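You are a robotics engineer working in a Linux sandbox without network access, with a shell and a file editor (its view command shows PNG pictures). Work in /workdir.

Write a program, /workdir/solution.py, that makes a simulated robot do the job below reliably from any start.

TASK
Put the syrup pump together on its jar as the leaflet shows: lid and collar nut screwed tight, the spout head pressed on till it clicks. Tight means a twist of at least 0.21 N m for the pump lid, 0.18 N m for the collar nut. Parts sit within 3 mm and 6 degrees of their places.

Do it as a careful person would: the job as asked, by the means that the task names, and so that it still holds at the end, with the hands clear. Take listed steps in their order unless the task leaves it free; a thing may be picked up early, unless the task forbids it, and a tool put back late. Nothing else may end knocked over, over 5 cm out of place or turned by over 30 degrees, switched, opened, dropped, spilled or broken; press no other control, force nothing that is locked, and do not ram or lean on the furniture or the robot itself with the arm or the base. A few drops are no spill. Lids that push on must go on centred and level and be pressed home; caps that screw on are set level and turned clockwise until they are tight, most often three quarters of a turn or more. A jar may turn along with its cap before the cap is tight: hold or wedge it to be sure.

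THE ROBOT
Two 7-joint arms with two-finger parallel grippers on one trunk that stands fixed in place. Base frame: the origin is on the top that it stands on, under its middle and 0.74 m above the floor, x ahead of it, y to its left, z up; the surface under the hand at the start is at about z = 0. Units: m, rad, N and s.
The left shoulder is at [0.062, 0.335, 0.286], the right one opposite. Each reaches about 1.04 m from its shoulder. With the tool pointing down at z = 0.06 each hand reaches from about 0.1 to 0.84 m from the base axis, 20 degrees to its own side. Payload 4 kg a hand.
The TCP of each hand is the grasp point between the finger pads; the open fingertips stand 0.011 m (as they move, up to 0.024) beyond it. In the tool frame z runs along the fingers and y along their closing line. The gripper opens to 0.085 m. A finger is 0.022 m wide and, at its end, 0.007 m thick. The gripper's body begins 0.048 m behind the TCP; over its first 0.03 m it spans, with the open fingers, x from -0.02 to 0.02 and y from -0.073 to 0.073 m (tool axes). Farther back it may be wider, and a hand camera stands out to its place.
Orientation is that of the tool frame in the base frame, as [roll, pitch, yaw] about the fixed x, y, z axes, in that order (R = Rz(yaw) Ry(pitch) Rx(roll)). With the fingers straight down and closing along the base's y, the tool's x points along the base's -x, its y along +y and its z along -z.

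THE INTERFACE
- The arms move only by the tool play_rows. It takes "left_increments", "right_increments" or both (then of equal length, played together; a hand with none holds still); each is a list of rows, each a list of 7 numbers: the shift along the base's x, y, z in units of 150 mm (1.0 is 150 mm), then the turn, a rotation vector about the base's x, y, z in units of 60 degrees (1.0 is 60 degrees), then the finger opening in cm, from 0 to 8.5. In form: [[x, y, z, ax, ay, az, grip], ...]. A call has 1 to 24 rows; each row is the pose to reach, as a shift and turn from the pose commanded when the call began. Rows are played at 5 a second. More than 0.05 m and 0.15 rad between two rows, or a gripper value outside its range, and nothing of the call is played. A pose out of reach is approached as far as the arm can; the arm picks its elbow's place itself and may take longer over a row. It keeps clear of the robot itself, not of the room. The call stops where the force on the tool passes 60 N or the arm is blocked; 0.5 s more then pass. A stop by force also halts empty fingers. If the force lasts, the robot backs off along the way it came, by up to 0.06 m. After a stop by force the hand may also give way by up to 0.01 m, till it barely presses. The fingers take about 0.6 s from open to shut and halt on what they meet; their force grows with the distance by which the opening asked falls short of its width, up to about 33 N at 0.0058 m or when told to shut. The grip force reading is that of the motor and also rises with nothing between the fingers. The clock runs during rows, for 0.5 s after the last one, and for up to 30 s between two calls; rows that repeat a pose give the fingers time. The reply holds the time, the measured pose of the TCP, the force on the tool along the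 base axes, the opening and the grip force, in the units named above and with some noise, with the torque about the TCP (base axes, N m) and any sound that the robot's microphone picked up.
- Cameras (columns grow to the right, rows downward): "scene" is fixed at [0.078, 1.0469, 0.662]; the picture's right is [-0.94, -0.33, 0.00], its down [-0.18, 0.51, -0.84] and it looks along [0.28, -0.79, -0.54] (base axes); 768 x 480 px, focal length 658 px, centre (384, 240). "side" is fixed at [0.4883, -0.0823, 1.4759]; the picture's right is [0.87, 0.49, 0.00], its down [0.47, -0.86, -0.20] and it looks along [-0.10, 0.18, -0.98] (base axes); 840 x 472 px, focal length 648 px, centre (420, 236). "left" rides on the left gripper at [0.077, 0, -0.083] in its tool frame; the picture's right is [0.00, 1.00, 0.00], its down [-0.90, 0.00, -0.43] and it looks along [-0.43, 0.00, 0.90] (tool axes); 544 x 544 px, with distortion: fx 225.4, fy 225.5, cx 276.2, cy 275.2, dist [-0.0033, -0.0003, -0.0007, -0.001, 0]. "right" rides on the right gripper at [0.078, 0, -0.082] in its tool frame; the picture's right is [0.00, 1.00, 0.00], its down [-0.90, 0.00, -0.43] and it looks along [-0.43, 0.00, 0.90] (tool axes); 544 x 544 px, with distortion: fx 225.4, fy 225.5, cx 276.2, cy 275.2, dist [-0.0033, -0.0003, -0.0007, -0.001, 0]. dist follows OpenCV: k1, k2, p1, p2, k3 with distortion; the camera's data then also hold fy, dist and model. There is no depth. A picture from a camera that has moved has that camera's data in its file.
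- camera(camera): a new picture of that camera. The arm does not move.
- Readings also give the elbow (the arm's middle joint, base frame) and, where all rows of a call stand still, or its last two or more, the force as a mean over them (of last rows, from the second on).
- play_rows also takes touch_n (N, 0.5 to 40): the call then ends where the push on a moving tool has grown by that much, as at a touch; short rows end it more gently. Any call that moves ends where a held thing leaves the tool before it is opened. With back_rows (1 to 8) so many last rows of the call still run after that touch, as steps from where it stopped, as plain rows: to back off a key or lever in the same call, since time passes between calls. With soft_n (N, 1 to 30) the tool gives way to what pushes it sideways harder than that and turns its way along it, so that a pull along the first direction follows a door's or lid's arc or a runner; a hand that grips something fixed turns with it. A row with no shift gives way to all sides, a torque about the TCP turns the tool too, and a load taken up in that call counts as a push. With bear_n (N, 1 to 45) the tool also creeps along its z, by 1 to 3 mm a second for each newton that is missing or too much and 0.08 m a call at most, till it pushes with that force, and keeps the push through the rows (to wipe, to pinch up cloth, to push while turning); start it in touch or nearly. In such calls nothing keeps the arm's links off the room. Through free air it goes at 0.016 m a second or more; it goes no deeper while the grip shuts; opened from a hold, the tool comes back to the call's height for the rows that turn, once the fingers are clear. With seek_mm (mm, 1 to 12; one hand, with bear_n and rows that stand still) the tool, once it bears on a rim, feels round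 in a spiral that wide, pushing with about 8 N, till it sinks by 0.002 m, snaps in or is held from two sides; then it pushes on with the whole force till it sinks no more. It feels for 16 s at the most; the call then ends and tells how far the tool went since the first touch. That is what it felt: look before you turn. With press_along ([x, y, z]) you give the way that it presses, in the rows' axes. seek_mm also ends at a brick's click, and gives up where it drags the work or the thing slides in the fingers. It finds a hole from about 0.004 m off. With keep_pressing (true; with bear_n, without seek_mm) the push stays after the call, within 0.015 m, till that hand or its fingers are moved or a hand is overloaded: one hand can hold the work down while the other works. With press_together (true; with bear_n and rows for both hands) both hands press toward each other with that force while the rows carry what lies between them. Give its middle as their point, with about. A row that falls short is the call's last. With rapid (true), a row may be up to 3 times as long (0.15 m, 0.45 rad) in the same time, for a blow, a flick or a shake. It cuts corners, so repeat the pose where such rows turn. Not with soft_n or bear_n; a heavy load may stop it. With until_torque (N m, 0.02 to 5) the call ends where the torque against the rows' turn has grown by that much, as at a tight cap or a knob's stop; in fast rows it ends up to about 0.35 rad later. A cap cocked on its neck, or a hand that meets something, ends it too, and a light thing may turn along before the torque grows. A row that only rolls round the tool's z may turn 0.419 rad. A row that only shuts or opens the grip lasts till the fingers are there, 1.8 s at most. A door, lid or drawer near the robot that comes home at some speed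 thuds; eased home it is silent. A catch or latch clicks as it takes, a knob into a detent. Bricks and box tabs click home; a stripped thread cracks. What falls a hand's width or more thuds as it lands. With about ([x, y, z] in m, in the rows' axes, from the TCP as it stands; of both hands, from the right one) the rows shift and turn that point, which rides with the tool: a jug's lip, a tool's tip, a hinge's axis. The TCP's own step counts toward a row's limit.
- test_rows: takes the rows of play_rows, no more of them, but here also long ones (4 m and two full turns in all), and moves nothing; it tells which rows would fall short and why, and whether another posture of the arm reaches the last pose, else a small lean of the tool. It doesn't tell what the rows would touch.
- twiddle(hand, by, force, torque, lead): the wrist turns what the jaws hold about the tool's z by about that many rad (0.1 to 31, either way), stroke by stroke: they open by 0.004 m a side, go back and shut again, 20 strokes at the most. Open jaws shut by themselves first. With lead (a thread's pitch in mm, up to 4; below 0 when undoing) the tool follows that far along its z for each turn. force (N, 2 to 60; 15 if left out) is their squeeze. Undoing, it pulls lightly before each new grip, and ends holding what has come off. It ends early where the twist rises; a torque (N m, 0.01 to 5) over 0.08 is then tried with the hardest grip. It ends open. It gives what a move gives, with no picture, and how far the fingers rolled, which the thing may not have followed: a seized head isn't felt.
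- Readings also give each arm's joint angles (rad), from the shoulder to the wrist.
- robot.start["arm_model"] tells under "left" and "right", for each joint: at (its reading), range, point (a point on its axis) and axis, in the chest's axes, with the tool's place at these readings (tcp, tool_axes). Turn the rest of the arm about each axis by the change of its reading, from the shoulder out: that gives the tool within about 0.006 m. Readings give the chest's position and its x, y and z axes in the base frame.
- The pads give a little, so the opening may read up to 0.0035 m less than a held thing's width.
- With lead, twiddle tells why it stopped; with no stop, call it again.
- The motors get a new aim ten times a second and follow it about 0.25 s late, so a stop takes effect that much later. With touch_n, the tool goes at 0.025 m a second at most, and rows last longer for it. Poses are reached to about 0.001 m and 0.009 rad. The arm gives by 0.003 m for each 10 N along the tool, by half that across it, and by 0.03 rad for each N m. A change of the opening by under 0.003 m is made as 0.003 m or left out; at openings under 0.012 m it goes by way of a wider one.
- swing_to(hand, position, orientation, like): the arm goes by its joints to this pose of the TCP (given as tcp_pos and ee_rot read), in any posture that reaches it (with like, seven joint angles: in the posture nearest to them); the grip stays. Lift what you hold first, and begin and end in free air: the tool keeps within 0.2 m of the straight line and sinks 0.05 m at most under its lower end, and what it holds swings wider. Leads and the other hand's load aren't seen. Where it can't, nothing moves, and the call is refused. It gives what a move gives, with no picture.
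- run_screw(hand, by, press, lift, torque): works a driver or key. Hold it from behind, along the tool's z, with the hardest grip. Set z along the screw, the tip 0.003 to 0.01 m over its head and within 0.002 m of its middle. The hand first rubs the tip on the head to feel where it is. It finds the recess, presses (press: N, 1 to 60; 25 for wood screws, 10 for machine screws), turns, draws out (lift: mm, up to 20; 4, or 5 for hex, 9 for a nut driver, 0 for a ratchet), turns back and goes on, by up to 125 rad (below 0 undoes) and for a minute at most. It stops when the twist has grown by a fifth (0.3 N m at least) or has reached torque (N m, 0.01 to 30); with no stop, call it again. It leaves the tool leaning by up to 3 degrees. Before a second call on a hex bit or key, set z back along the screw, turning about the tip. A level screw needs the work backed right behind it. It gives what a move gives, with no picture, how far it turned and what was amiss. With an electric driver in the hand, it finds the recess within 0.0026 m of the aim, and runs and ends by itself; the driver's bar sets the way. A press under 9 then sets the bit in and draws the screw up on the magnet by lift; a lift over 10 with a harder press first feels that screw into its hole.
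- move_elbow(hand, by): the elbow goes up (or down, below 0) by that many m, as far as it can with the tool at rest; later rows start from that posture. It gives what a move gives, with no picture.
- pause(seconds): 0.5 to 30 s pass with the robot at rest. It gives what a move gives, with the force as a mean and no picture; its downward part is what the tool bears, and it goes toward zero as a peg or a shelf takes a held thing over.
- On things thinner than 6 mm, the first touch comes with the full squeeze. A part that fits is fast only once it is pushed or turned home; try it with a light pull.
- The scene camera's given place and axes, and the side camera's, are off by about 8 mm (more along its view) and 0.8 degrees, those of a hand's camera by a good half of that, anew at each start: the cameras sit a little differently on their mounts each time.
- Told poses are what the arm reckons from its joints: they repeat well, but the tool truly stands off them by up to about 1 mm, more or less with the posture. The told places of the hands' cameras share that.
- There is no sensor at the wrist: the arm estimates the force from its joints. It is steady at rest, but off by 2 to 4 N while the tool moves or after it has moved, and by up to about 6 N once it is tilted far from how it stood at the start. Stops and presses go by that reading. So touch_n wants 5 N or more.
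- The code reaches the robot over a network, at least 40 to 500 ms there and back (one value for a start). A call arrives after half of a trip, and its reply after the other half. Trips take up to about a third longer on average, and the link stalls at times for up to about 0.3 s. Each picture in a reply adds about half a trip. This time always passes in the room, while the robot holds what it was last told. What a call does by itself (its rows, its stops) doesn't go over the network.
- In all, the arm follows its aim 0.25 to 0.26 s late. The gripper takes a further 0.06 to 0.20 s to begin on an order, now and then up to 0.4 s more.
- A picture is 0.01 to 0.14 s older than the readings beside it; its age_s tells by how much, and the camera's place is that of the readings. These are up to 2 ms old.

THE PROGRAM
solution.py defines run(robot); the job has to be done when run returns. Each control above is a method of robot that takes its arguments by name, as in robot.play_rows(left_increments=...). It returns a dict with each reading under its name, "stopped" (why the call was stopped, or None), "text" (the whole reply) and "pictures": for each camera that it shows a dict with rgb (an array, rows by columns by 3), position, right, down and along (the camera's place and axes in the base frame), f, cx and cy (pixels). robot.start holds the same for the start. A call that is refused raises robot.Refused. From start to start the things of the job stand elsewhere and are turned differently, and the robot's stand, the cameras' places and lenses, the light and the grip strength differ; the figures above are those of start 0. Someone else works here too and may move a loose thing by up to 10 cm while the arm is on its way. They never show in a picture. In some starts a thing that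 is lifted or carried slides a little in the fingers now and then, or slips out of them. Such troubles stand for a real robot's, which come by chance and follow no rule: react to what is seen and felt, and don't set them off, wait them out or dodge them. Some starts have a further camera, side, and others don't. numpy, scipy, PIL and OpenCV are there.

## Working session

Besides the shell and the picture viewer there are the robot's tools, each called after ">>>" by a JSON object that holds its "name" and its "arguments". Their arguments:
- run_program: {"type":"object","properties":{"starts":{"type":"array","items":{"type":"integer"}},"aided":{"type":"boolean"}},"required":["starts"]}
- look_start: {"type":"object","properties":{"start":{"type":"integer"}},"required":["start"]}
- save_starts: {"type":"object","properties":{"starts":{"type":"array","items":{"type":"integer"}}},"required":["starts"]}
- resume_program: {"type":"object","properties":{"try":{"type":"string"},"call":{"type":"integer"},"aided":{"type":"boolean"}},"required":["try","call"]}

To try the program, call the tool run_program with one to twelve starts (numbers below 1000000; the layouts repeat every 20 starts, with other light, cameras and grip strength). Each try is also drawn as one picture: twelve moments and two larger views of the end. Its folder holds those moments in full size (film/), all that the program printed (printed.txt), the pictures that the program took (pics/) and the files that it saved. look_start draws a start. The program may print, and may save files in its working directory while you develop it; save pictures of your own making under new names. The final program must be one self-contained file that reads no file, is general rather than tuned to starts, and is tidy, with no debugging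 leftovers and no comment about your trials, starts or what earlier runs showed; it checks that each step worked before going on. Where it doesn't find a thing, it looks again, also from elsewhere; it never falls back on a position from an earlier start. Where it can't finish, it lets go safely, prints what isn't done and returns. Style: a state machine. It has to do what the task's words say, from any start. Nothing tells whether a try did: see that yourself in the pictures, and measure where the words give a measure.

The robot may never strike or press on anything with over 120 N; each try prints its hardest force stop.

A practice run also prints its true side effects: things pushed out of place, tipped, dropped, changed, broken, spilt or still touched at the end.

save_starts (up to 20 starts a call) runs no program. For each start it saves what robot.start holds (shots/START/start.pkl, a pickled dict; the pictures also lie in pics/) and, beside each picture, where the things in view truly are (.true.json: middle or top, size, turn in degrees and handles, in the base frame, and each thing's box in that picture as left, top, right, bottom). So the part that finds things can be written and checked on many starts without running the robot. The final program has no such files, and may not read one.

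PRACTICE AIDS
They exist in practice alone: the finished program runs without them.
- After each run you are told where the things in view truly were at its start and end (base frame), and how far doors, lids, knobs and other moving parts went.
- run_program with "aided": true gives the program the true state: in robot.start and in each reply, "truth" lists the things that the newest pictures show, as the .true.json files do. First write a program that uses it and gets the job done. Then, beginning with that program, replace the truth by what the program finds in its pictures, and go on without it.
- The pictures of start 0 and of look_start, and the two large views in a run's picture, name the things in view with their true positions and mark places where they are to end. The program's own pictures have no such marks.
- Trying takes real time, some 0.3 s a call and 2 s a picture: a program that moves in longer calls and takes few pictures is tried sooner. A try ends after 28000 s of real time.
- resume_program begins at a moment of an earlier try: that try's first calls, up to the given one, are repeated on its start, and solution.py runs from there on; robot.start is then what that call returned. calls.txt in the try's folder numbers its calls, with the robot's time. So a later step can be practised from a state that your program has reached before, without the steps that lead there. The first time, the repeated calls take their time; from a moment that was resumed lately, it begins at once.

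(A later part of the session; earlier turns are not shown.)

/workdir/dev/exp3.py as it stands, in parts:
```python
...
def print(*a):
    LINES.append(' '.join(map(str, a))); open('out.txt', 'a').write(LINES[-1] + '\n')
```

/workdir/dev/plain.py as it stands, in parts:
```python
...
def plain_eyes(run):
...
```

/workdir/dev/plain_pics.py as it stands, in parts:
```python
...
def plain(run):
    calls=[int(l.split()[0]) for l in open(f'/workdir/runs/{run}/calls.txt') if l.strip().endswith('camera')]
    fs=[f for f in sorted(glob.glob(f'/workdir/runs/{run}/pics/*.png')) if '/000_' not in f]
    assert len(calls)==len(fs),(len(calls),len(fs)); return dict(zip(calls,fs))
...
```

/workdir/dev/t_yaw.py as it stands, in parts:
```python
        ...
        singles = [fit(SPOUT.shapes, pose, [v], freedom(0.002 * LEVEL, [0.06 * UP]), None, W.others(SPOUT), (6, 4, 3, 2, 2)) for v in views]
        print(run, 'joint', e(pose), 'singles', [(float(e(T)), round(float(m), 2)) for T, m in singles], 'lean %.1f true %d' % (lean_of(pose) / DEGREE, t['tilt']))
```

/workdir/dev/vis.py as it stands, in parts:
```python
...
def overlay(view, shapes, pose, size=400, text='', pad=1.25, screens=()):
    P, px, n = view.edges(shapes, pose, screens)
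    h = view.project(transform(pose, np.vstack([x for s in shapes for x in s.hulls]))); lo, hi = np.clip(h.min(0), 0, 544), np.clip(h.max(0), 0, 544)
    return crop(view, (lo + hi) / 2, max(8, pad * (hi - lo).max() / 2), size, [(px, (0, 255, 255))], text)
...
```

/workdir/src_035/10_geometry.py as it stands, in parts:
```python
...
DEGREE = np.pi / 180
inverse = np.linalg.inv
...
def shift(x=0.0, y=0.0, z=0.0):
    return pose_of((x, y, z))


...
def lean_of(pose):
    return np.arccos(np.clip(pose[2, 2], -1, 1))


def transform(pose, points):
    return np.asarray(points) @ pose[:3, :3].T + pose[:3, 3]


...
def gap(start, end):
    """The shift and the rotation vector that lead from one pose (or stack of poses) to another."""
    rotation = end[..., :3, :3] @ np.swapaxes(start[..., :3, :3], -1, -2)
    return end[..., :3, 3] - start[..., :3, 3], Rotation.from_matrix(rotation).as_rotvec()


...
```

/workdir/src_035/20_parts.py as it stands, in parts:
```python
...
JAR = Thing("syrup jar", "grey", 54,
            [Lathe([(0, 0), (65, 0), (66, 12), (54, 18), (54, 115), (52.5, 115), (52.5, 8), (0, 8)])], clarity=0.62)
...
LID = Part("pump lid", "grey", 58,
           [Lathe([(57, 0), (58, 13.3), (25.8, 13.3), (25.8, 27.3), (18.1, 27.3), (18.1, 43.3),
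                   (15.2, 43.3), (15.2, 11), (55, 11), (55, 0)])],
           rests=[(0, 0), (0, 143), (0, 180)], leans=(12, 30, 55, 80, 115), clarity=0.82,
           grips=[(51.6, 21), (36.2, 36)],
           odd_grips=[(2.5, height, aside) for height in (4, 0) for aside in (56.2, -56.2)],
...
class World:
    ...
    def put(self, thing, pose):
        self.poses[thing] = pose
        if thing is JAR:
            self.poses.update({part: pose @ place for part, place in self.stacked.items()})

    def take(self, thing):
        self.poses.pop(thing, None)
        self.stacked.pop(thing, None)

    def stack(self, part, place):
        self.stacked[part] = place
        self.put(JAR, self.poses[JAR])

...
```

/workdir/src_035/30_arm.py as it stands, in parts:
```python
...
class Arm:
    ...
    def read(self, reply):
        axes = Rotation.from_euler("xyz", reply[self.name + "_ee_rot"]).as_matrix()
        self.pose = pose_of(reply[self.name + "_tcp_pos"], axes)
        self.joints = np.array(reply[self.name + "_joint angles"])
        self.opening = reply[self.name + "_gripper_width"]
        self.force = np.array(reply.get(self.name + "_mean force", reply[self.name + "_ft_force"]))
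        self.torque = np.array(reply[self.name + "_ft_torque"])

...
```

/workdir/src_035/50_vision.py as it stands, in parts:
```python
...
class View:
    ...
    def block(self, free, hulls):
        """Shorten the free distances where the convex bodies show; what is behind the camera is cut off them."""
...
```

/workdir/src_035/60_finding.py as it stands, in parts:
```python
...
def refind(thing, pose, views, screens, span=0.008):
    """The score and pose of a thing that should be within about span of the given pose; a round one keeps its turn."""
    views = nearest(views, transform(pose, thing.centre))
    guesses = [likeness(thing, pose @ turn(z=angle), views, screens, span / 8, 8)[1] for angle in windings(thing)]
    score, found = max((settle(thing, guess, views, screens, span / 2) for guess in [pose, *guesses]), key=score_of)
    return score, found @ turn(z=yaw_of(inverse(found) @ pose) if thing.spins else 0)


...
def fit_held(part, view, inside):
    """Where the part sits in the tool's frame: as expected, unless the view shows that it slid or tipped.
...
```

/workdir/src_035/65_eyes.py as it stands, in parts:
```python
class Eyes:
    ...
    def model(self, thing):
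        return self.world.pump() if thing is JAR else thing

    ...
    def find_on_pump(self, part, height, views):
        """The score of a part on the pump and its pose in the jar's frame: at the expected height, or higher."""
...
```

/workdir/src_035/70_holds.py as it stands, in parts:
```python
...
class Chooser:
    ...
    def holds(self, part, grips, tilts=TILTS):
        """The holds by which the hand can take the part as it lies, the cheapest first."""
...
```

```bash
cd /workdir; ls runs/041_start209 runs/041_start209/film; cat runs/041_start209/printed.txt; sed -n 1,150p runs/041_start209/calls.txt | cut -c1-170; cat dev/plain_pics.py
```

```text
runs/041_start209:
calls.txt
film
film.png
pics
printed.txt
solution.py

runs/041_start209/film:
00_0s.png
01_25s.png
02_46s.png
03_109s.png
04_141s.png
05_178s.png
06_221s.png
07_289s.png
08_359s.png
09_503s.png
10_622s.png
11_761s.png
check: the pump lid is not in its place
the pump is put together
1 2.1 s play_rows
2 7.3 s swing_to
3 8.4 s play_rows
4 9.6 s play_rows
5 10.1 s camera
6 13.9 s play_rows
7 15.1 s play_rows
8 15.5 s camera
9 19.3 s play_rows
10 20.5 s play_rows
11 21.0 s camera
12 24.8 s play_rows
13 26.0 s play_rows
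14 26.5 s camera
15 29.8 s play_rows
16 31.0 s play_rows
17 31.4 s camera
18 35.3 s play_rows
19 36.4 s play_rows
20 37.0 s camera
21 40.8 s play_rows
22 41.9 s play_rows
23 42.4 s camera
24 46.3 s play_rows
25 47.4 s play_rows
26 47.9 s camera
27 78.5 s play_rows
28 81.2 s play_rows
29 82.3 s play_rows
30 82.8 s camera
31 85.3 s play_rows
32 86.5 s play_rows
33 87.0 s camera
34 88.6 s play_rows
35 90.8 s play_rows
36 92.9 s play_rows
37 94.1 s play_rows
38 97.3 s play_rows
39 98.5 s play_rows
40 99.0 s camera
41 101.9 s play_rows
42 103.1 s play_rows
43 103.6 s camera
44 106.1 s play_rows
45 108.2 s play_rows
46 109.3 s play_rows
47 110.9 s play_rows
48 112.4 s play_rows
49 113.6 s play_rows
50 114.1 s camera
51 116.5 s play_rows
52 117.7 s play_rows
53 118.2 s camera
54 125.1 s play_rows
55 126.7 s play_rows
56 127.8 s play_rows
57 128.3 s camera
58 132.9 s play_rows
59 134.1 s play_rows
60 134.6 s camera
61 137.2 s play_rows
62 138.4 s play_rows
63 138.9 s camera
64 140.5 s play_rows
65 142.9 s play_rows
66 145.0 s play_rows
67 146.2 s play_rows
68 148.0 s play_rows
69 149.2 s play_rows
70 149.7 s camera
71 152.2 s play_rows
72 153.3 s play_rows
73 153.8 s camera
74 156.1 s play_rows
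75 158.1 s play_rows
76 159.3 s play_rows
77 160.9 s play_rows
78 162.3 s play_rows
79 167.9 s play_rows
80 171.8 s play_rows
81 173.7 s play_rows
82 174.2 s camera
83 178.2 s play_rows
84 181.3 s play_rows
85 182.5 s play_rows
86 183.0 s camera
87 184.8 s play_rows
88 185.9 s play_rows
89 186.4 s camera
90 188.1 s play_rows
91 190.2 s play_rows
92 192.5 s play_rows
93 198.6 s play_rows
94 201.8 s play_rows
95 203.0 s play_rows
96 204.6 s play_rows
97 210.4 s play_rows
98 212.0 s play_rows
99 214.1 s play_rows
100 220.2 s play_rows
101 221.4 s play_rows
102 223.5 s play_rows
103 227.9 s play_rows
104 230.1 s play_rows
105 232.2 s play_rows
106 238.7 s play_rows
107 243.4 s play_rows
108 244.6 s play_rows
109 246.2 s play_rows
110 248.5 s play_rows
111 250.3 s play_rows
112 255.9 s play_rows
113 257.1 s play_rows
114 258.7 s play_rows
115 260.1 s play_rows
116 261.2 s play_rows
117 261.7 s camera
118 269.3 s play_rows
119 272.7 s play_rows
120 273.8 s play_rows
121 274.3 s camera
122 276.6 s play_rows
123 277.8 s play_rows
124 278.3 s camera
125 279.9 s play_rows
126 282.1 s play_rows
127 283.9 s play_rows
128 285.1 s play_rows
129 289.3 s play_rows
130 290.6 s play_rows
131 291.0 s camera
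132 293.7 s play_rows
133 294.9 s play_rows
134 295.4 s camera
135 297.7 s play_rows
136 303.7 s play_rows
137 304.8 s play_rows
138 306.4 s play_rows
139 307.8 s play_rows
140 309.0 s play_rows
141 309.5 s camera
142 317.0 s play_rows
143 318.1 s play_rows
144 318.6 s camera
145 320.3 s play_rows
146 321.5 s play_rows
147 322.0 s camera
148 323.5 s play_rows
149 325.9 s play_rows
150 327.7 s play_rows
import glob,cv2,numpy as np,sys,json
def plain(run):
    calls=[int(l.split()[0]) for l in open(f'/workdir/runs/{run}/calls.txt') if l.strip().endswith('camera')]
    fs=[f for f in sorted(glob.glob(f'/workdir/runs/{run}/pics/*.png')) if '/000_' not in f]
    assert len(calls)==len(fs),(len(calls),len(fs)); return dict(zip(calls,fs))
if __name__=='__main__':
    P=plain(sys.argv[1]); ims=[]; size=int(sys.argv[4]) if len(sys.argv)>4 else 380; c=int(sys.argv[3])
    for n in map(int,sys.argv[2].split(',')):
        im=cv2.resize(cv2.imread(P[n]),(size,size),interpolation=cv2.INTER_AREA)
        cv2.putText(im,f'{n} '+P[n].split('_')[-1][:-4],(5,18),0,0.6,(0,255,255),2); ims.append(im)
    ims+=[ims[0]*0]*(-len(ims)%c)
    cv2.imwrite('/workdir/view/s.png',np.vstack([np.hstack(ims[i:i+c]) for i in range(0,len(ims),c)]))
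```

View /workdir/runs/041_start209/film.png

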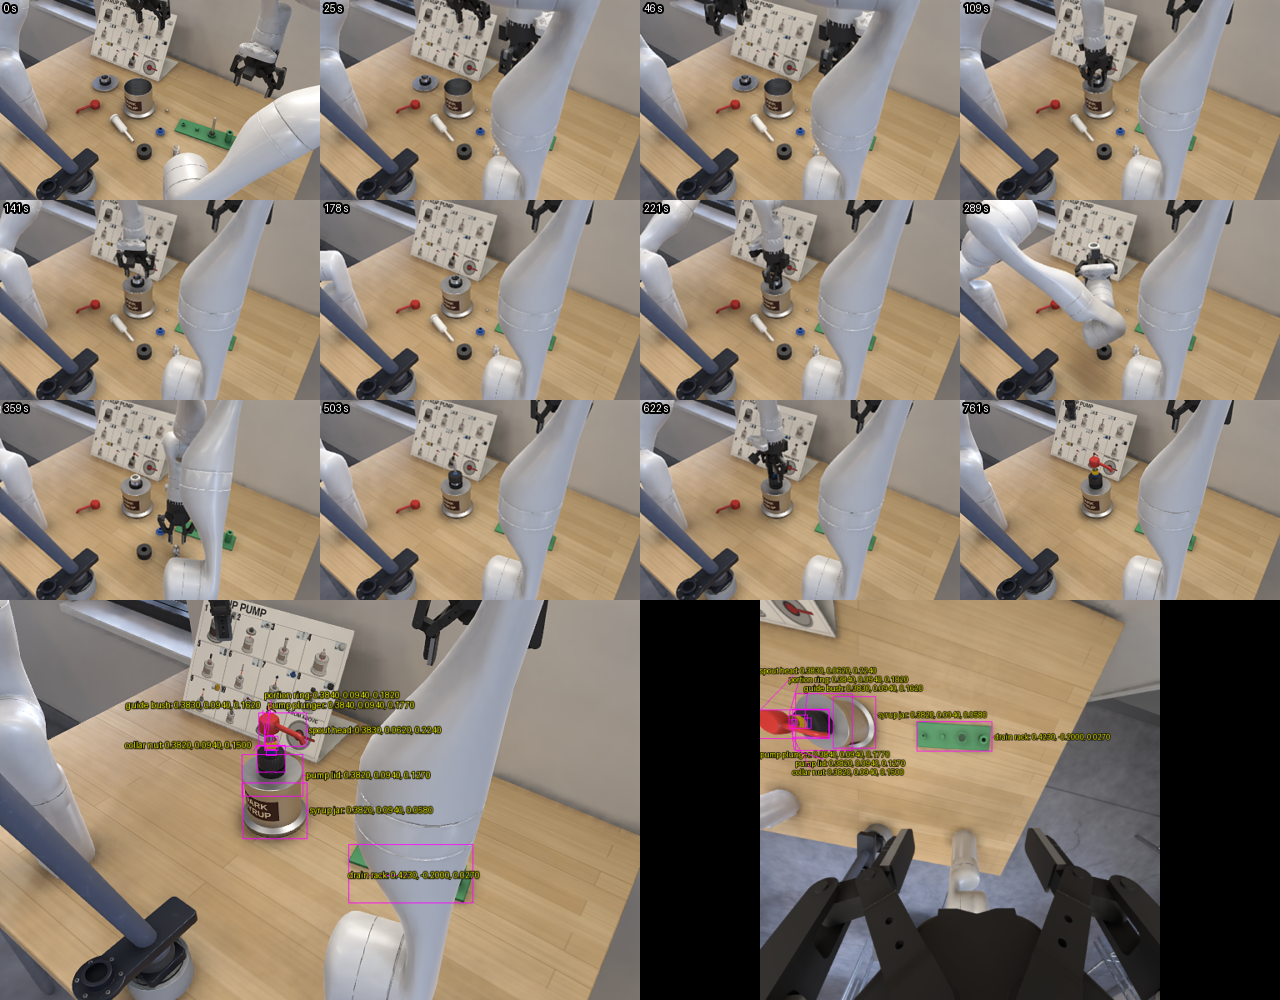

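```bash
cd /workdir && python3 dev/plain_pics.py 041_start209 33,40,43,50,53,57,60,63,70,73,82,86 4 400
```

```text
(no output)
```

View /workdir/view/s.png

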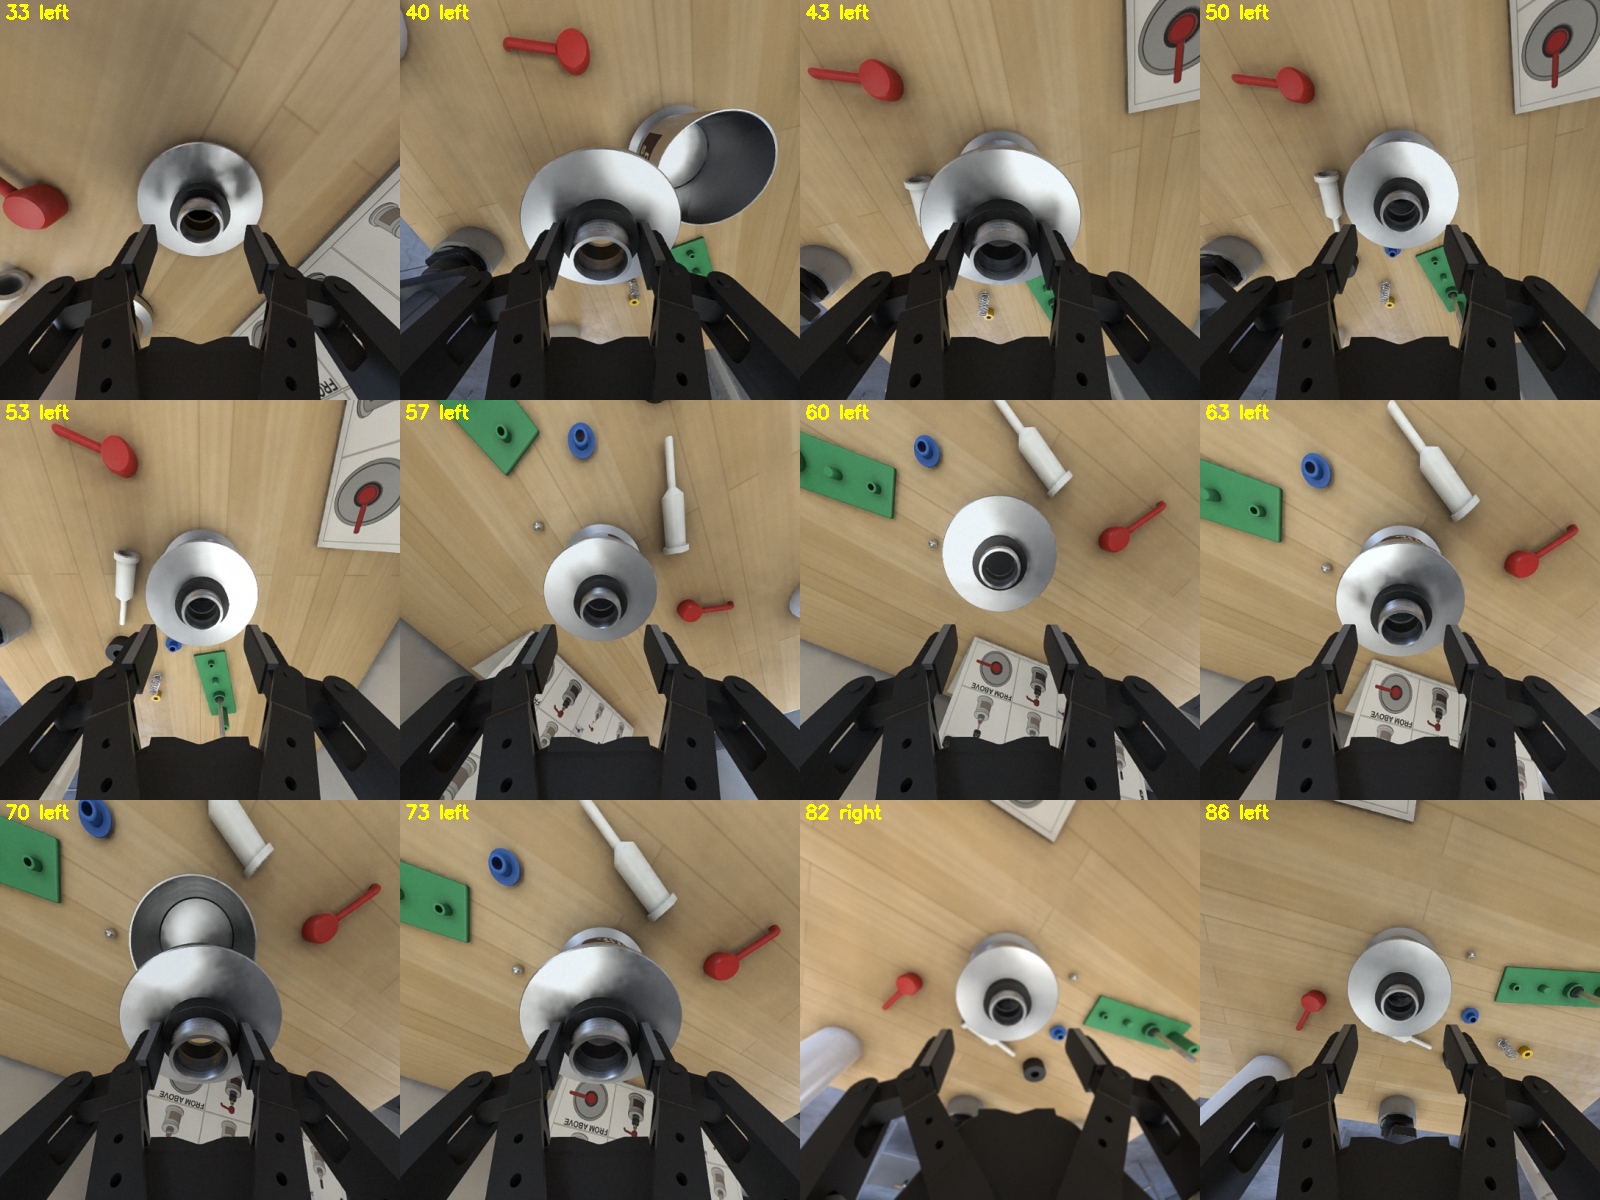

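```bash
cd /workdir && ls dev | tr '\n' ' '; cat dev/t_196.py 2>/dev/null | head -60; cat src/65_eyes.py
```

```text
askew.py cand.pkl cand0.pkl cand1.pkl cand2.pkl common.py drop.py ed.py exp1.py exp2.py exp3.py geo.py geofit.py grip.pkl gripfit.py held.pkl held0.pkl held1.pkl joint.py joint2.pkl kin0.py lib0.py log.sh mock.py mount.pkl old_parts.py plain.py plain_pics.py presets.py rank0.pkl rank1.pkl replay.py resume.py resume_data.py show.py t_131.py t_150.py t_150b.py t_150c.py t_151.py t_152.py t_196.py t_196b.py t_196c.py t_att.py t_bore_plain.py t_cand.py t_cand2.py t_cand3.py t_carry.py t_close.py t_confirm.py t_dazzle.py t_expo.py t_expo2.py t_false.py t_first.py t_flip.py t_glare.py t_hand.py t_held.py t_held2.py t_ik.py t_ik2.py t_ik3.py t_label.py t_label2.py t_label3.py t_label4.py t_label5.py t_lay.py t_leaf.py t_lid.py t_lidlean.py t_miss.py t_miss2.py t_miss3.py t_mock.py t_mover.py t_near.py t_onpump.py t_onpump2.py t_over.py t_rank.py t_rank2.py t_rank3.py t_sights.py t_slide.py t_slips.py t_sp2.py t_spout.py t_spout2.py t_sum.py t_surv_clear.py t_survey.py t_survey2.py t_there.py t_tight.py t_tip.py t_why.py t_yaw.py vis.py wrap.py exec(open('/workdir/dev/vis.py').read()); exec(open('/workdir/dev/plain.py').read())
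calls, eyes, looks = plain_eyes('034_start196'); W = eyes.world
V = looks([5, 8, 11, 14, 17, 20, 23, 26])
for a in eyes.rig.arms:
    o, r = gap(eyes.told[a], eyes.mounts[a]); print(a.name, 'mount off', o * 1000, r / DEGREE, 'wood', eyes.woods[a])
J = shift(0.372, 0.016, 0); W.put(JAR, J); W.stack(LID, shift(z=LID.seat)); ims = []
for group, opening, barrel in (([113], 0.06, 0), ([126], 0.028, 0), ([174], 0.028, 0), ([187], 0.038, 1), ([187, 191], 0.038, 1), ([228], 0.085, 1), ([231], 0.085, 1), ([235], 0.085, 1), ([235, 238], 0.085, 1), ([235, 238, 242], 0.085, 1), ([242], 0.085, 1), ([343], 0.085, 1)):
    if barrel: W.stack(BARREL, shift(z=BARREL.seat))
    views = looks(group, opening); W.put(JAR, J)
    sc, pose = eyes.refind(JAR, views); m = eyes.model(JAR)
    match = fit(m.shapes, pose, views[-1:], freedom(0.001 * np.eye(3)), None, W.others(JAR), (3, 2))[1]
    W.put(JAR, pose); on = eyes.find_on_pump(BARREL, BARREL.seat, views) if barrel else (0, np.eye(4))
    print(group, 'score %.2f' % sc, 'err', (pose - J)[:3, 3] * 1000, 'match %.2f' % match, eyes.is_there(JAR, pose, views), 'barrel %.2f' % on[0], on[1][:3, 3] * 1000, '%.1f' % (lean_of(on[1]) / DEGREE))
    ims.append(overlay(views[-1], m.shapes, pose, 400, f'{group} {match:.2f}'))
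cv2.imwrite('/workdir/view/s.png', np.vstack([np.hstack(ims[i:i + 4]) for i in range(0, 12, 4)])[..., ::-1])


class Eyes:
    """Takes views with the hand cameras and keeps the world up to date with them.

    misses are finds that were not borne out, and hunches the spots where something missing may have shown.
    """

    def __init__(self, rig, world):
        self.rig, self.world = rig, world
        self.first = rig.robot.start["pictures"]
        self.told = {arm: inverse(arm.pose) @ camera_pose(self.first[arm.name]) for arm in rig.arms}
        self.mounts, self.woods = {}, {}
        self.misses, self.hunches = [], []

    def shoot(self, arm):
        """A picture, with the tool's pose and the bodies that cover the robot in it."""
        picture = self.rig.picture(arm)
        tool = camera_pose(picture) @ inverse(self.told[arm])
        covers = [transform(tool, hull) for hull in gripper_hulls(arm.opening)]
        covers += [post.hull() for post in self.world.posts]
        for each in self.rig.arms:
            centres, radii = each.outline(each.joints[None])
            spheres = list(zip(centres[0], radii))
            covers += [centre + 0.85 * radius * SPHERE for centre, radius in spheres[:9 if each is arm else None]]
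        return picture, tool, covers

    def develop(self, arm, shots):
        """Views from shots; the first ones of a camera also show where it sits and how it renders the wood."""
        if arm not in self.mounts:
            self.mounts[arm] = find_mount([self.first[arm.name]] + [shot[0] for shot in shots], self.told[arm])[0]
        views = []
        for picture, tool, covers in shots:
            view = View(picture, tool @ self.mounts[arm])
            view.block(view.free, covers)
            views.append(view)
        if arm not in self.woods:
            self.woods[arm], arm.glare = wood_shade(views), glare_in(views)
        for view, (_, tool, _) in zip(views, shots):
            view.wood, view.tool = self.woods[arm], tool
        return views

    def look(self, arm):
        return self.develop(arm, [self.shoot(arm)])[0]

    def sights(self, arm, tools, thing, held=()):
        """For each tool pose, how many points on the thing's edges the camera would see; of the jar, only its top."""
        view = View(self.first[arm.name], self.mounts[arm])
        view.block(view.free, gripper_hulls(arm.order or arm.opening))
        model, pose = self.model(thing), self.world.poses[thing]

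        def sight(tool):
            screens = [(other, inverse(tool) @ place) for other, place in self.world.others(thing)]
            points = view.edges(model.shapes, inverse(tool) @ pose, [*screens, *held])[0]
            return np.sum(transform(tool, points)[:, 2] > LID.seat - 0.005) if thing is JAR else len(points)
        return np.array([sight(tool) for tool in tools])

    def model(self, thing):
        return self.world.pump() if thing is JAR else thing

    def refind(self, thing, views):
        pose = self.world.poses[thing]
        return refind(self.model(thing), shift(z=-pose[2, 3] * (thing is JAR)) @ pose, views, self.world.others(thing))

    def is_there(self, thing, pose, views):
        """Whether the thing shows at that pose in the latest view that has much of it in sight."""
        model, screens = self.model(thing), self.world.others(thing)
        counts = [len(view.edges(model.shapes, pose, screens)[0]) for view in views]
        latest = [view for view, count in zip(views, counts) if count >= 0.4 * max(counts)][-1:]
        if thing is JAR:
            return fit(model.shapes, pose, latest, freedom(0.001 * np.eye(3)), None, screens, (3, 2))[1] > 0.28
        match = fit(model.shapes, pose, latest, freedom(0.0003 * np.eye(3)), None, screens, (2,))[1]
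        return match > (0.3 if thing is LID else 0.42) or likeness(model, pose, latest, screens)[0] > 0.8 * LIKELY

    def lies_otherwise(self, part, views):
        """Whether a close look shows a loose part in another attitude than was thought; if so, that is noted."""
        pose = self.world.poses[part]
        spot = np.r_[transform(pose, part.centre)[:2], max(0, part.lowest(pose))]
        finds = [self.discount(part, find) for find in examine(part, spot, views, self.world.others(part))]
        score, other = max(finds, key=score_of, default=(0, pose))
        turned = length(gap(pose, other)[1]) if part is SPOUT else lean_of(inverse(pose) @ other)
        alike = part is BALL or turned < 0.25 or part is SPRING and turned > np.pi - 0.25
        if alike or score < max(LIKELY, self.discount(part, self.refind(part, views))[0] + 0.03):
            return False
        self.world.put(part, other)
        return True

    def find_on_pump(self, part, height, views):
        """The score of a part on the pump and its pose in the jar's frame: at the expected height, or higher."""
        jar, screens = self.world.poses[JAR], self.world.others(part)

        def tints(pose):
            skin = transform(pose, part.skin)
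            shown = [look_up(view.tint(part.colour), view.project(skin[view.sees(skin, screens)])) for view in views]
            return np.concatenate([[0], *shown])

        spins = [jar @ shift(z=height) @ turn(z=spin * DEGREE) for spin in range(0, 360 if part is SPOUT else 1, 3)]
        merits = ndimage.gaussian_filter1d([np.sum(tints(pose) - 0.5) for pose in spins], 1, mode="wrap")
        guess = spins[np.argmax(merits)]
        ways = freedom([*0.0007 * LEVEL, 0.002 * UP], [*0.03 * LEVEL, 0.06 * UP])
        finds = []
        for rise in (0, 0.004, 0.008, 0.013, 0.02, 0.03, 0.045, 0.06):
            pose, match = fit(part.shapes, guess @ shift(z=rise), views, ways, None, screens, (4, 4, 3, 2, 2))
            vivid = 0.7 * (tints(pose).mean() - 0.45) if part.colour in ("blue", "yellow", "red") else 0
            finds.append((1.6 * match + vivid - 0.15 * (rise > 0), pose))
        score, pose = max(finds, key=score_of)
        return score, inverse(jar) @ (pose if part.spins else turned_as_seen(part, pose, views, screens))

    def discount(self, thing, find, unusual=0.0):
        """A find counts for less each time that it was not borne out, and by unusual if the thing is overturned.

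        So does a part that leans on nothing, or lies at the top's edge, where the background may pass for it.
        """
        score, pose = find
        missed = sum(other is thing and length(place[:3, 3] - pose[:3, 3]) < 0.015 and place[:3, 2] @ pose[:3, 2] > 0.5
                     for other, place in self.misses)
        score -= 0.12 * missed + unusual * (abs(pose - thing.rests[0])[2, 2] > 0.25)
        if thing in STEPS:
            cloud, leans = transform(pose, thing.cloud), length(gap(pose, thing.levelled(pose))[1]) > 0.15
            score -= 0.2 * (leans and self.world.distance(cloud, [thing], top=False).min() > 0.01)
            score -= 0.1 * (self.world.from_edge(cloud.mean(axis=0)) < 0.03)
        return score, pose

    def finds(self, thing, views):
        """Lists of scores and poses, one for each place where the thing may be; the likeliest places come first."""
        world, screens = self.world, self.world.others(thing)
        if thing in world.poses:
            yield [self.refind(thing, views)]
        if thing is PLUNGER and RACK in world.poses:
            score, pose = refind(thing, world.poses[RACK] @ RACK_SOCKET, views, screens, 0.002)
            yield [(1.3 * score, pose)]
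        if JAR in world.poses and thing is world.next_part() and thing not in IN_BORE:
            jar = world.poses[JAR]
            score, place = self.find_on_pump(thing, thing.landing, nearest(views, jar[:3, 3] + UP * thing.landing))
            yield [(score, jar @ place)]
        spots = list(islice(likely_spots(thing, views, world), 5))
        if thing is LEAFLET:
            spots[2:2] = [spot + 0.12 * heading(angle) for spot in spots[:2] for angle in np.arange(4) * np.pi / 2]
        for spot in spots:
            finds = examine(self.model(thing), spot, views, screens)
            if thing is LEAFLET:
                best = sorted(finds, key=score_of)[-1:]
                finds = [refind(thing, pose, views, screens, 0.09) for score, pose in best if score > LIKELY / 2]
            yield [(score, pose) for score, pose in finds if world.has_room_for(thing, pose)]

    def update(self, views, keep=False):
        """Search for what is not known; unless told to keep it, see that the rest is still in its place."""
        world, self.hunches = self.world, []
        if world.top is None:
            world.top = top_corners(views)
        for thing in THINGS:
            if thing in world.stacked or keep and thing in world.poses:
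                continue
            best = []
            for finds in filter(None, self.finds(thing, views)):
                best.append(max((self.discount(thing, find, 0.06) for find in finds), key=score_of))
                if best[-1][0] > SURE and thing is not LEAFLET:
                    break
            best.sort(key=score_of, reverse=True)
            if best and best[0][0] > LIKELY:
                world.put(thing, best[0][1])
            elif thing not in (RACK, LEAFLET):
                world.take(thing)
                self.hunches += islice(likely_spots(thing, views, world), 1)
                self.hunches += [transform(pose, thing.centre) for score, pose in best[:2] if score > HUNCH]
        if LEAFLET in world.poses:
            world.place_wall()
```

```bash
cd /workdir && export OMP_NUM_THREADS=1 && cat dev/plain.py && cat > dev/t_209.py <<'E'
exec(open('/workdir/dev/vis.py').read()); exec(open('/workdir/dev/plain.py').read())
calls, eyes, looks = plain_eyes('041_start209'); W = eyes.world
V = looks([5, 8, 11, 14, 17, 20, 23, 26])
for a in eyes.rig.arms:
    o, r = gap(eyes.told[a], eyes.mounts[a]); print(a.name, 'mount off', o * 1000, r / DEGREE)
J = shift(0.384, 0.086, 0); ims = []
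W.put(JAR, J); print('survey jar', eyes.refind(JAR, V)[1][:3, 3] * 1000)
for group, opening, lid in (([40], 0.04, 0), ([43], 0.04, 0), ([40, 43], .04, 0), ([50], 0.06, 1), ([50, 53], 0.06, 1), ([50, 53, 57], 0.06, 1), ([57], 0.06, 1), ([60], 0.06, 1), ([63], 0.06, 1), ([70], 0.04, 0), ([73], 0.04, 0), ([82], 0.085, 1), ([86], .06, 1), ([89], .06, 1), ([117], .06, 2)):
    W.take(LID)
    if lid: W.stack(LID, shift(z=LID.landing if lid == 1 else LID.seat))
    views = looks(group, opening); W.put(JAR, J)
    if not lid:
        for v in views:
            inside = fit_held(LID, v, inverse(LID.holds[0].pose)) if hasattr(LID, 'holds') else None
            if inside is not None:
                v.block(v.free, [transform(v.tool @ inside, h) for h in LID.hulls]); print('   held lid at', (v.tool @ inside)[:3, 3] * 1000, 'inside', inside[:3, 3] * 1000, 'lean %.1f' % (lean_of(v.tool @ inside) / DEGREE))
    sc, pose = eyes.refind(JAR, views); m = eyes.model(JAR)
    W.put(JAR, pose); on = eyes.find_on_pump(LID, LID.landing if lid == 1 else LID.seat, views) if lid else (0, np.eye(4))
    print(group, 'score %.2f' % sc, 'jar', pose[:3, 3] * 1000, 'tool', views[-1].tool[:3, 3] * 1000, 'lid %.2f' % on[0], on[1][:3, 3] * 1000, '%.1f' % (lean_of(on[1]) / DEGREE))
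    ims.append(overlay(views[-1], m.shapes, pose, 400, f'{group}'))
print(LID.landing, LID.seat)
cv2.imwrite('/workdir/view/s.png', np.vstack([np.hstack(ims[i:i + 4]) for i in range(0, 12, 4)])[..., ::-1])
E
python3 dev/t_209.py; grep -n "def sits_true" -A10 src/20_parts.py
```

```text
"""Offline eyes for a plain run's pictures; joints are guessed by IK, the start is taken from shots/ or a logged run."""
import json
from plain_pics import plain
def plain_pic(f):
    p=json.load(open(f[:-4]+'.json')); p['rgb']=cv2.imread(f)[...,::-1].copy(); return p
def plain_eyes(run):
    n=int(run.split('start')[1]); logs=sorted(glob.glob(f'/workdir/runs/*_start{n}/log.pkl'))
    st=pickle.load(open(logs[0],'rb'))[0]['reply'] if logs else pickle.load(open(f'/workdir/shots/{n}/start.pkl','rb'))
    rig=FakeRig.__new__(FakeRig); rig.robot=type('R',(),dict(start=st))(); rig.arms=[Arm(k,st) for k in ('left','right')]
    world=World(rig.arms); eyes=Eyes(rig,world); F=plain(run)
    def shot(call,opening=0.085):
        arm=rig.arms['right' in F[call]]; pic=plain_pic(F[call]); rig.p=dict(pic=pic)
        arm.pose=camera_pose(pic)@inverse(eyes.told[arm]); q,g=arm.postures(arm.pose[None])
        if g.any(): arm.joints=q[g][0]
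        arm.opening=opening; return arm,eyes.shoot(arm)
    def looks(calls,opening=0.085):
        S=[shot(c,opening) for c in calls]; V=[]
        for a in rig.arms[::-1]:
            mine=[s for b,s in S if b is a]
            if mine:
                W=eyes.develop(a,mine)
                for v,s in zip(W,mine): v.rgb=s[0]['rgb']
                V+=W
        return V
    return sorted(F),eyes,looks
75:    def sits_true(self, place, height):
76-        """Whether a pose in the jar's frame is its place, with the foot at that height or a little under it."""
77-        wanted, ends = shift(z=np.clip(place[2, 3], height - 0.002, height)), np.outer((0, self.height), UP)
78-        return (length(transform(place, ends) - transform(wanted, ends)).min() < 0.003
79-                and lean_of(place) < self.askew and (self.spins or abs(yaw_of(place)) < 2 * DEGREE))
80-
81-
82-def spring_course():
83-    turns = np.linspace(0, 9, 217)
84-    return heading(2 * np.pi * turns) * 9.2 + UP * np.interp(turns, (0, 1, 8, 9), (1.1, 2.4, 42.6, 43.9))[:, None]
85-Traceback (most recent call last):
  File "/workdir/dev/t_209.py", line 2, in <module>
    calls, eyes, looks = plain_eyes('041_start209'); W = eyes.world
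                         ~~~~~~~~~~^^^^^^^^^^^^^^^^
  File "<string>", line 8, in plain_eyes
FileNotFoundError: [Errno 2] No such file or directory: '/workdir/shots/209/start.pkl'
```

>>> {"name": "save_starts", "arguments": {"starts": [209]}}

```text
shots/209: start.pkl, pics/000_scene.true.json, pics/000_right.true.json, pics/000_left.true.json, pics/000_side.true.json
```

```bash
cd /workdir && export OMP_NUM_THREADS=1 && grep -n "holds\|^def \|^class " src/70_holds.py src/20_parts.py | head -50; grep -n "def fit_held" -A22 src/*.py
```

```text
src/70_holds.py:21:def slant_of(tools):
src/70_holds.py:26:def key_of(array):
src/70_holds.py:30:class Chooser:
src/70_holds.py:31:    """Weighs holds, arms and places against each other."""
src/70_holds.py:37:    def holds(self, part, grips, tilts=TILTS):
src/70_holds.py:38:        """The holds by which the hand can take the part as it lies, the cheapest first."""
src/70_holds.py:39:        pose, clearance, holds = self.world.poses[part], self.planner.hand_clearance, []
src/70_holds.py:56:            holds += [Hold(cost, poses[i], width, spins[spin[i]] * part.spins) for cost, i in zip(costs, good)]
src/70_holds.py:57:        return sorted(holds, key=score_of)
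src/70_holds.py:65:    def takers(self, part, holds):
src/70_holds.py:67:        distinct = list({key_of(hold.pose[:3, :3]): hold for hold in reversed(holds)}.values())
src/70_holds.py:97:    def transfer(self, part, holds, targets_for, rise, final):
src/70_holds.py:98:        """The best plan to take the part by one of the holds to one of the targets for that hold, or None."""
src/70_holds.py:100:        for hold in holds:
src/70_holds.py:147:        holds = self.holds(part, part.grips + part.odd_grips)
src/70_holds.py:148:        plans = (self.transfer(part, holds, places, 0.05, False) for places in self.resting_places(part))
src/70_holds.py:154:        plan = self.transfer(part, self.holds(part, part.grips, TILTS[np.abs(TILTS) < steepest]), lambda hold: seats,
src/70_holds.py:172:        holds = [hold for hold in self.holds(part, grips, [0.0])
src/70_holds.py:174:        plans = [Plan(cost, part, arm, hold, None, True) for cost, arm, hold in self.takers(part, holds)]
src/20_parts.py:8:class Thing:
src/20_parts.py:53:class Grip:
src/20_parts.py:60:class Part(Thing):
src/20_parts.py:82:def spring_course():
src/20_parts.py:87:def peg(x, radius, top, bore=0):
src/20_parts.py:91:def on_sheet(x, up):
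src/20_parts.py:154:class World:
src/20_parts.py:155:    """Where things are thought to be. stacked holds the parts on the jar, each with its pose on it."""
src/60_finding.py:170:def fit_held(part, view, inside):
src/60_finding.py-171-    """Where the part sits in the tool's frame: as expected, unless the view shows that it slid or tipped.
src/60_finding.py-172-
src/60_finding.py-173-    A round part has to show that more plainly than the spout head, whose nozzle is a long pointer.
src/60_finding.py-174-    """
src/60_finding.py-175-    x, y, z = view.tool[:3, :3].T
src/60_finding.py-176-    expected, pivot, plainness = view.tool @ inside, transform(view.tool, (0, 0, 0.012)), 1 if part.spins else 0.1
src/60_finding.py-177-
src/60_finding.py-178-    def attempt(drop, tip, looseness):
src/60_finding.py-179-        ways = freedom([0.0007 * x, 0.0003 * y, 0.0007 * z, 0.003 * looseness * UP],
src/60_finding.py-180-                       [0.003 * x, 0.04 * looseness * y, 0.003 * z, 0.03 * expected[:3, 2]])
src/60_finding.py-181-        guess = pose_of(pivot - UP * drop) @ turn(*tip * y) @ pose_of(-pivot) @ expected
src/60_finding.py-182-        pose, match = fit(part.shapes, guess, [view], ways, pivot, (), (5, 4, 3, 2, 2))
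src/60_finding.py-183-        rise, tipped = (transform(pose @ inverse(expected), pivot) - pivot)[2], lean_of(inverse(expected) @ pose)
src/60_finding.py-184-        doubt = max(50 * rise, -5 * rise) + (0.07 * (looseness == 1) + min(0.2, 2.2 * tipped)) * plainness
src/60_finding.py-185-        return match + 0.5 * likeness(part, pose, [view])[0] - doubt, pose
src/60_finding.py-186-
src/60_finding.py-187-    slid = [attempt(drop, tip, 1) for drop in (0, 0.003, 0.006, 0.009, 0.013, 0.017)
src/60_finding.py-188-            for tip in (0, 0.12, -0.12, 0.3, -0.3, 0.5, -0.5)]
src/60_finding.py-189-    return inverse(view.tool) @ max([attempt(0, 0, 0.15), *slid], key=score_of)[1]
src/60_finding.py-190-
src/60_finding.py-191-
src/60_finding.py-192-def bore_contrast(view, jar):
```

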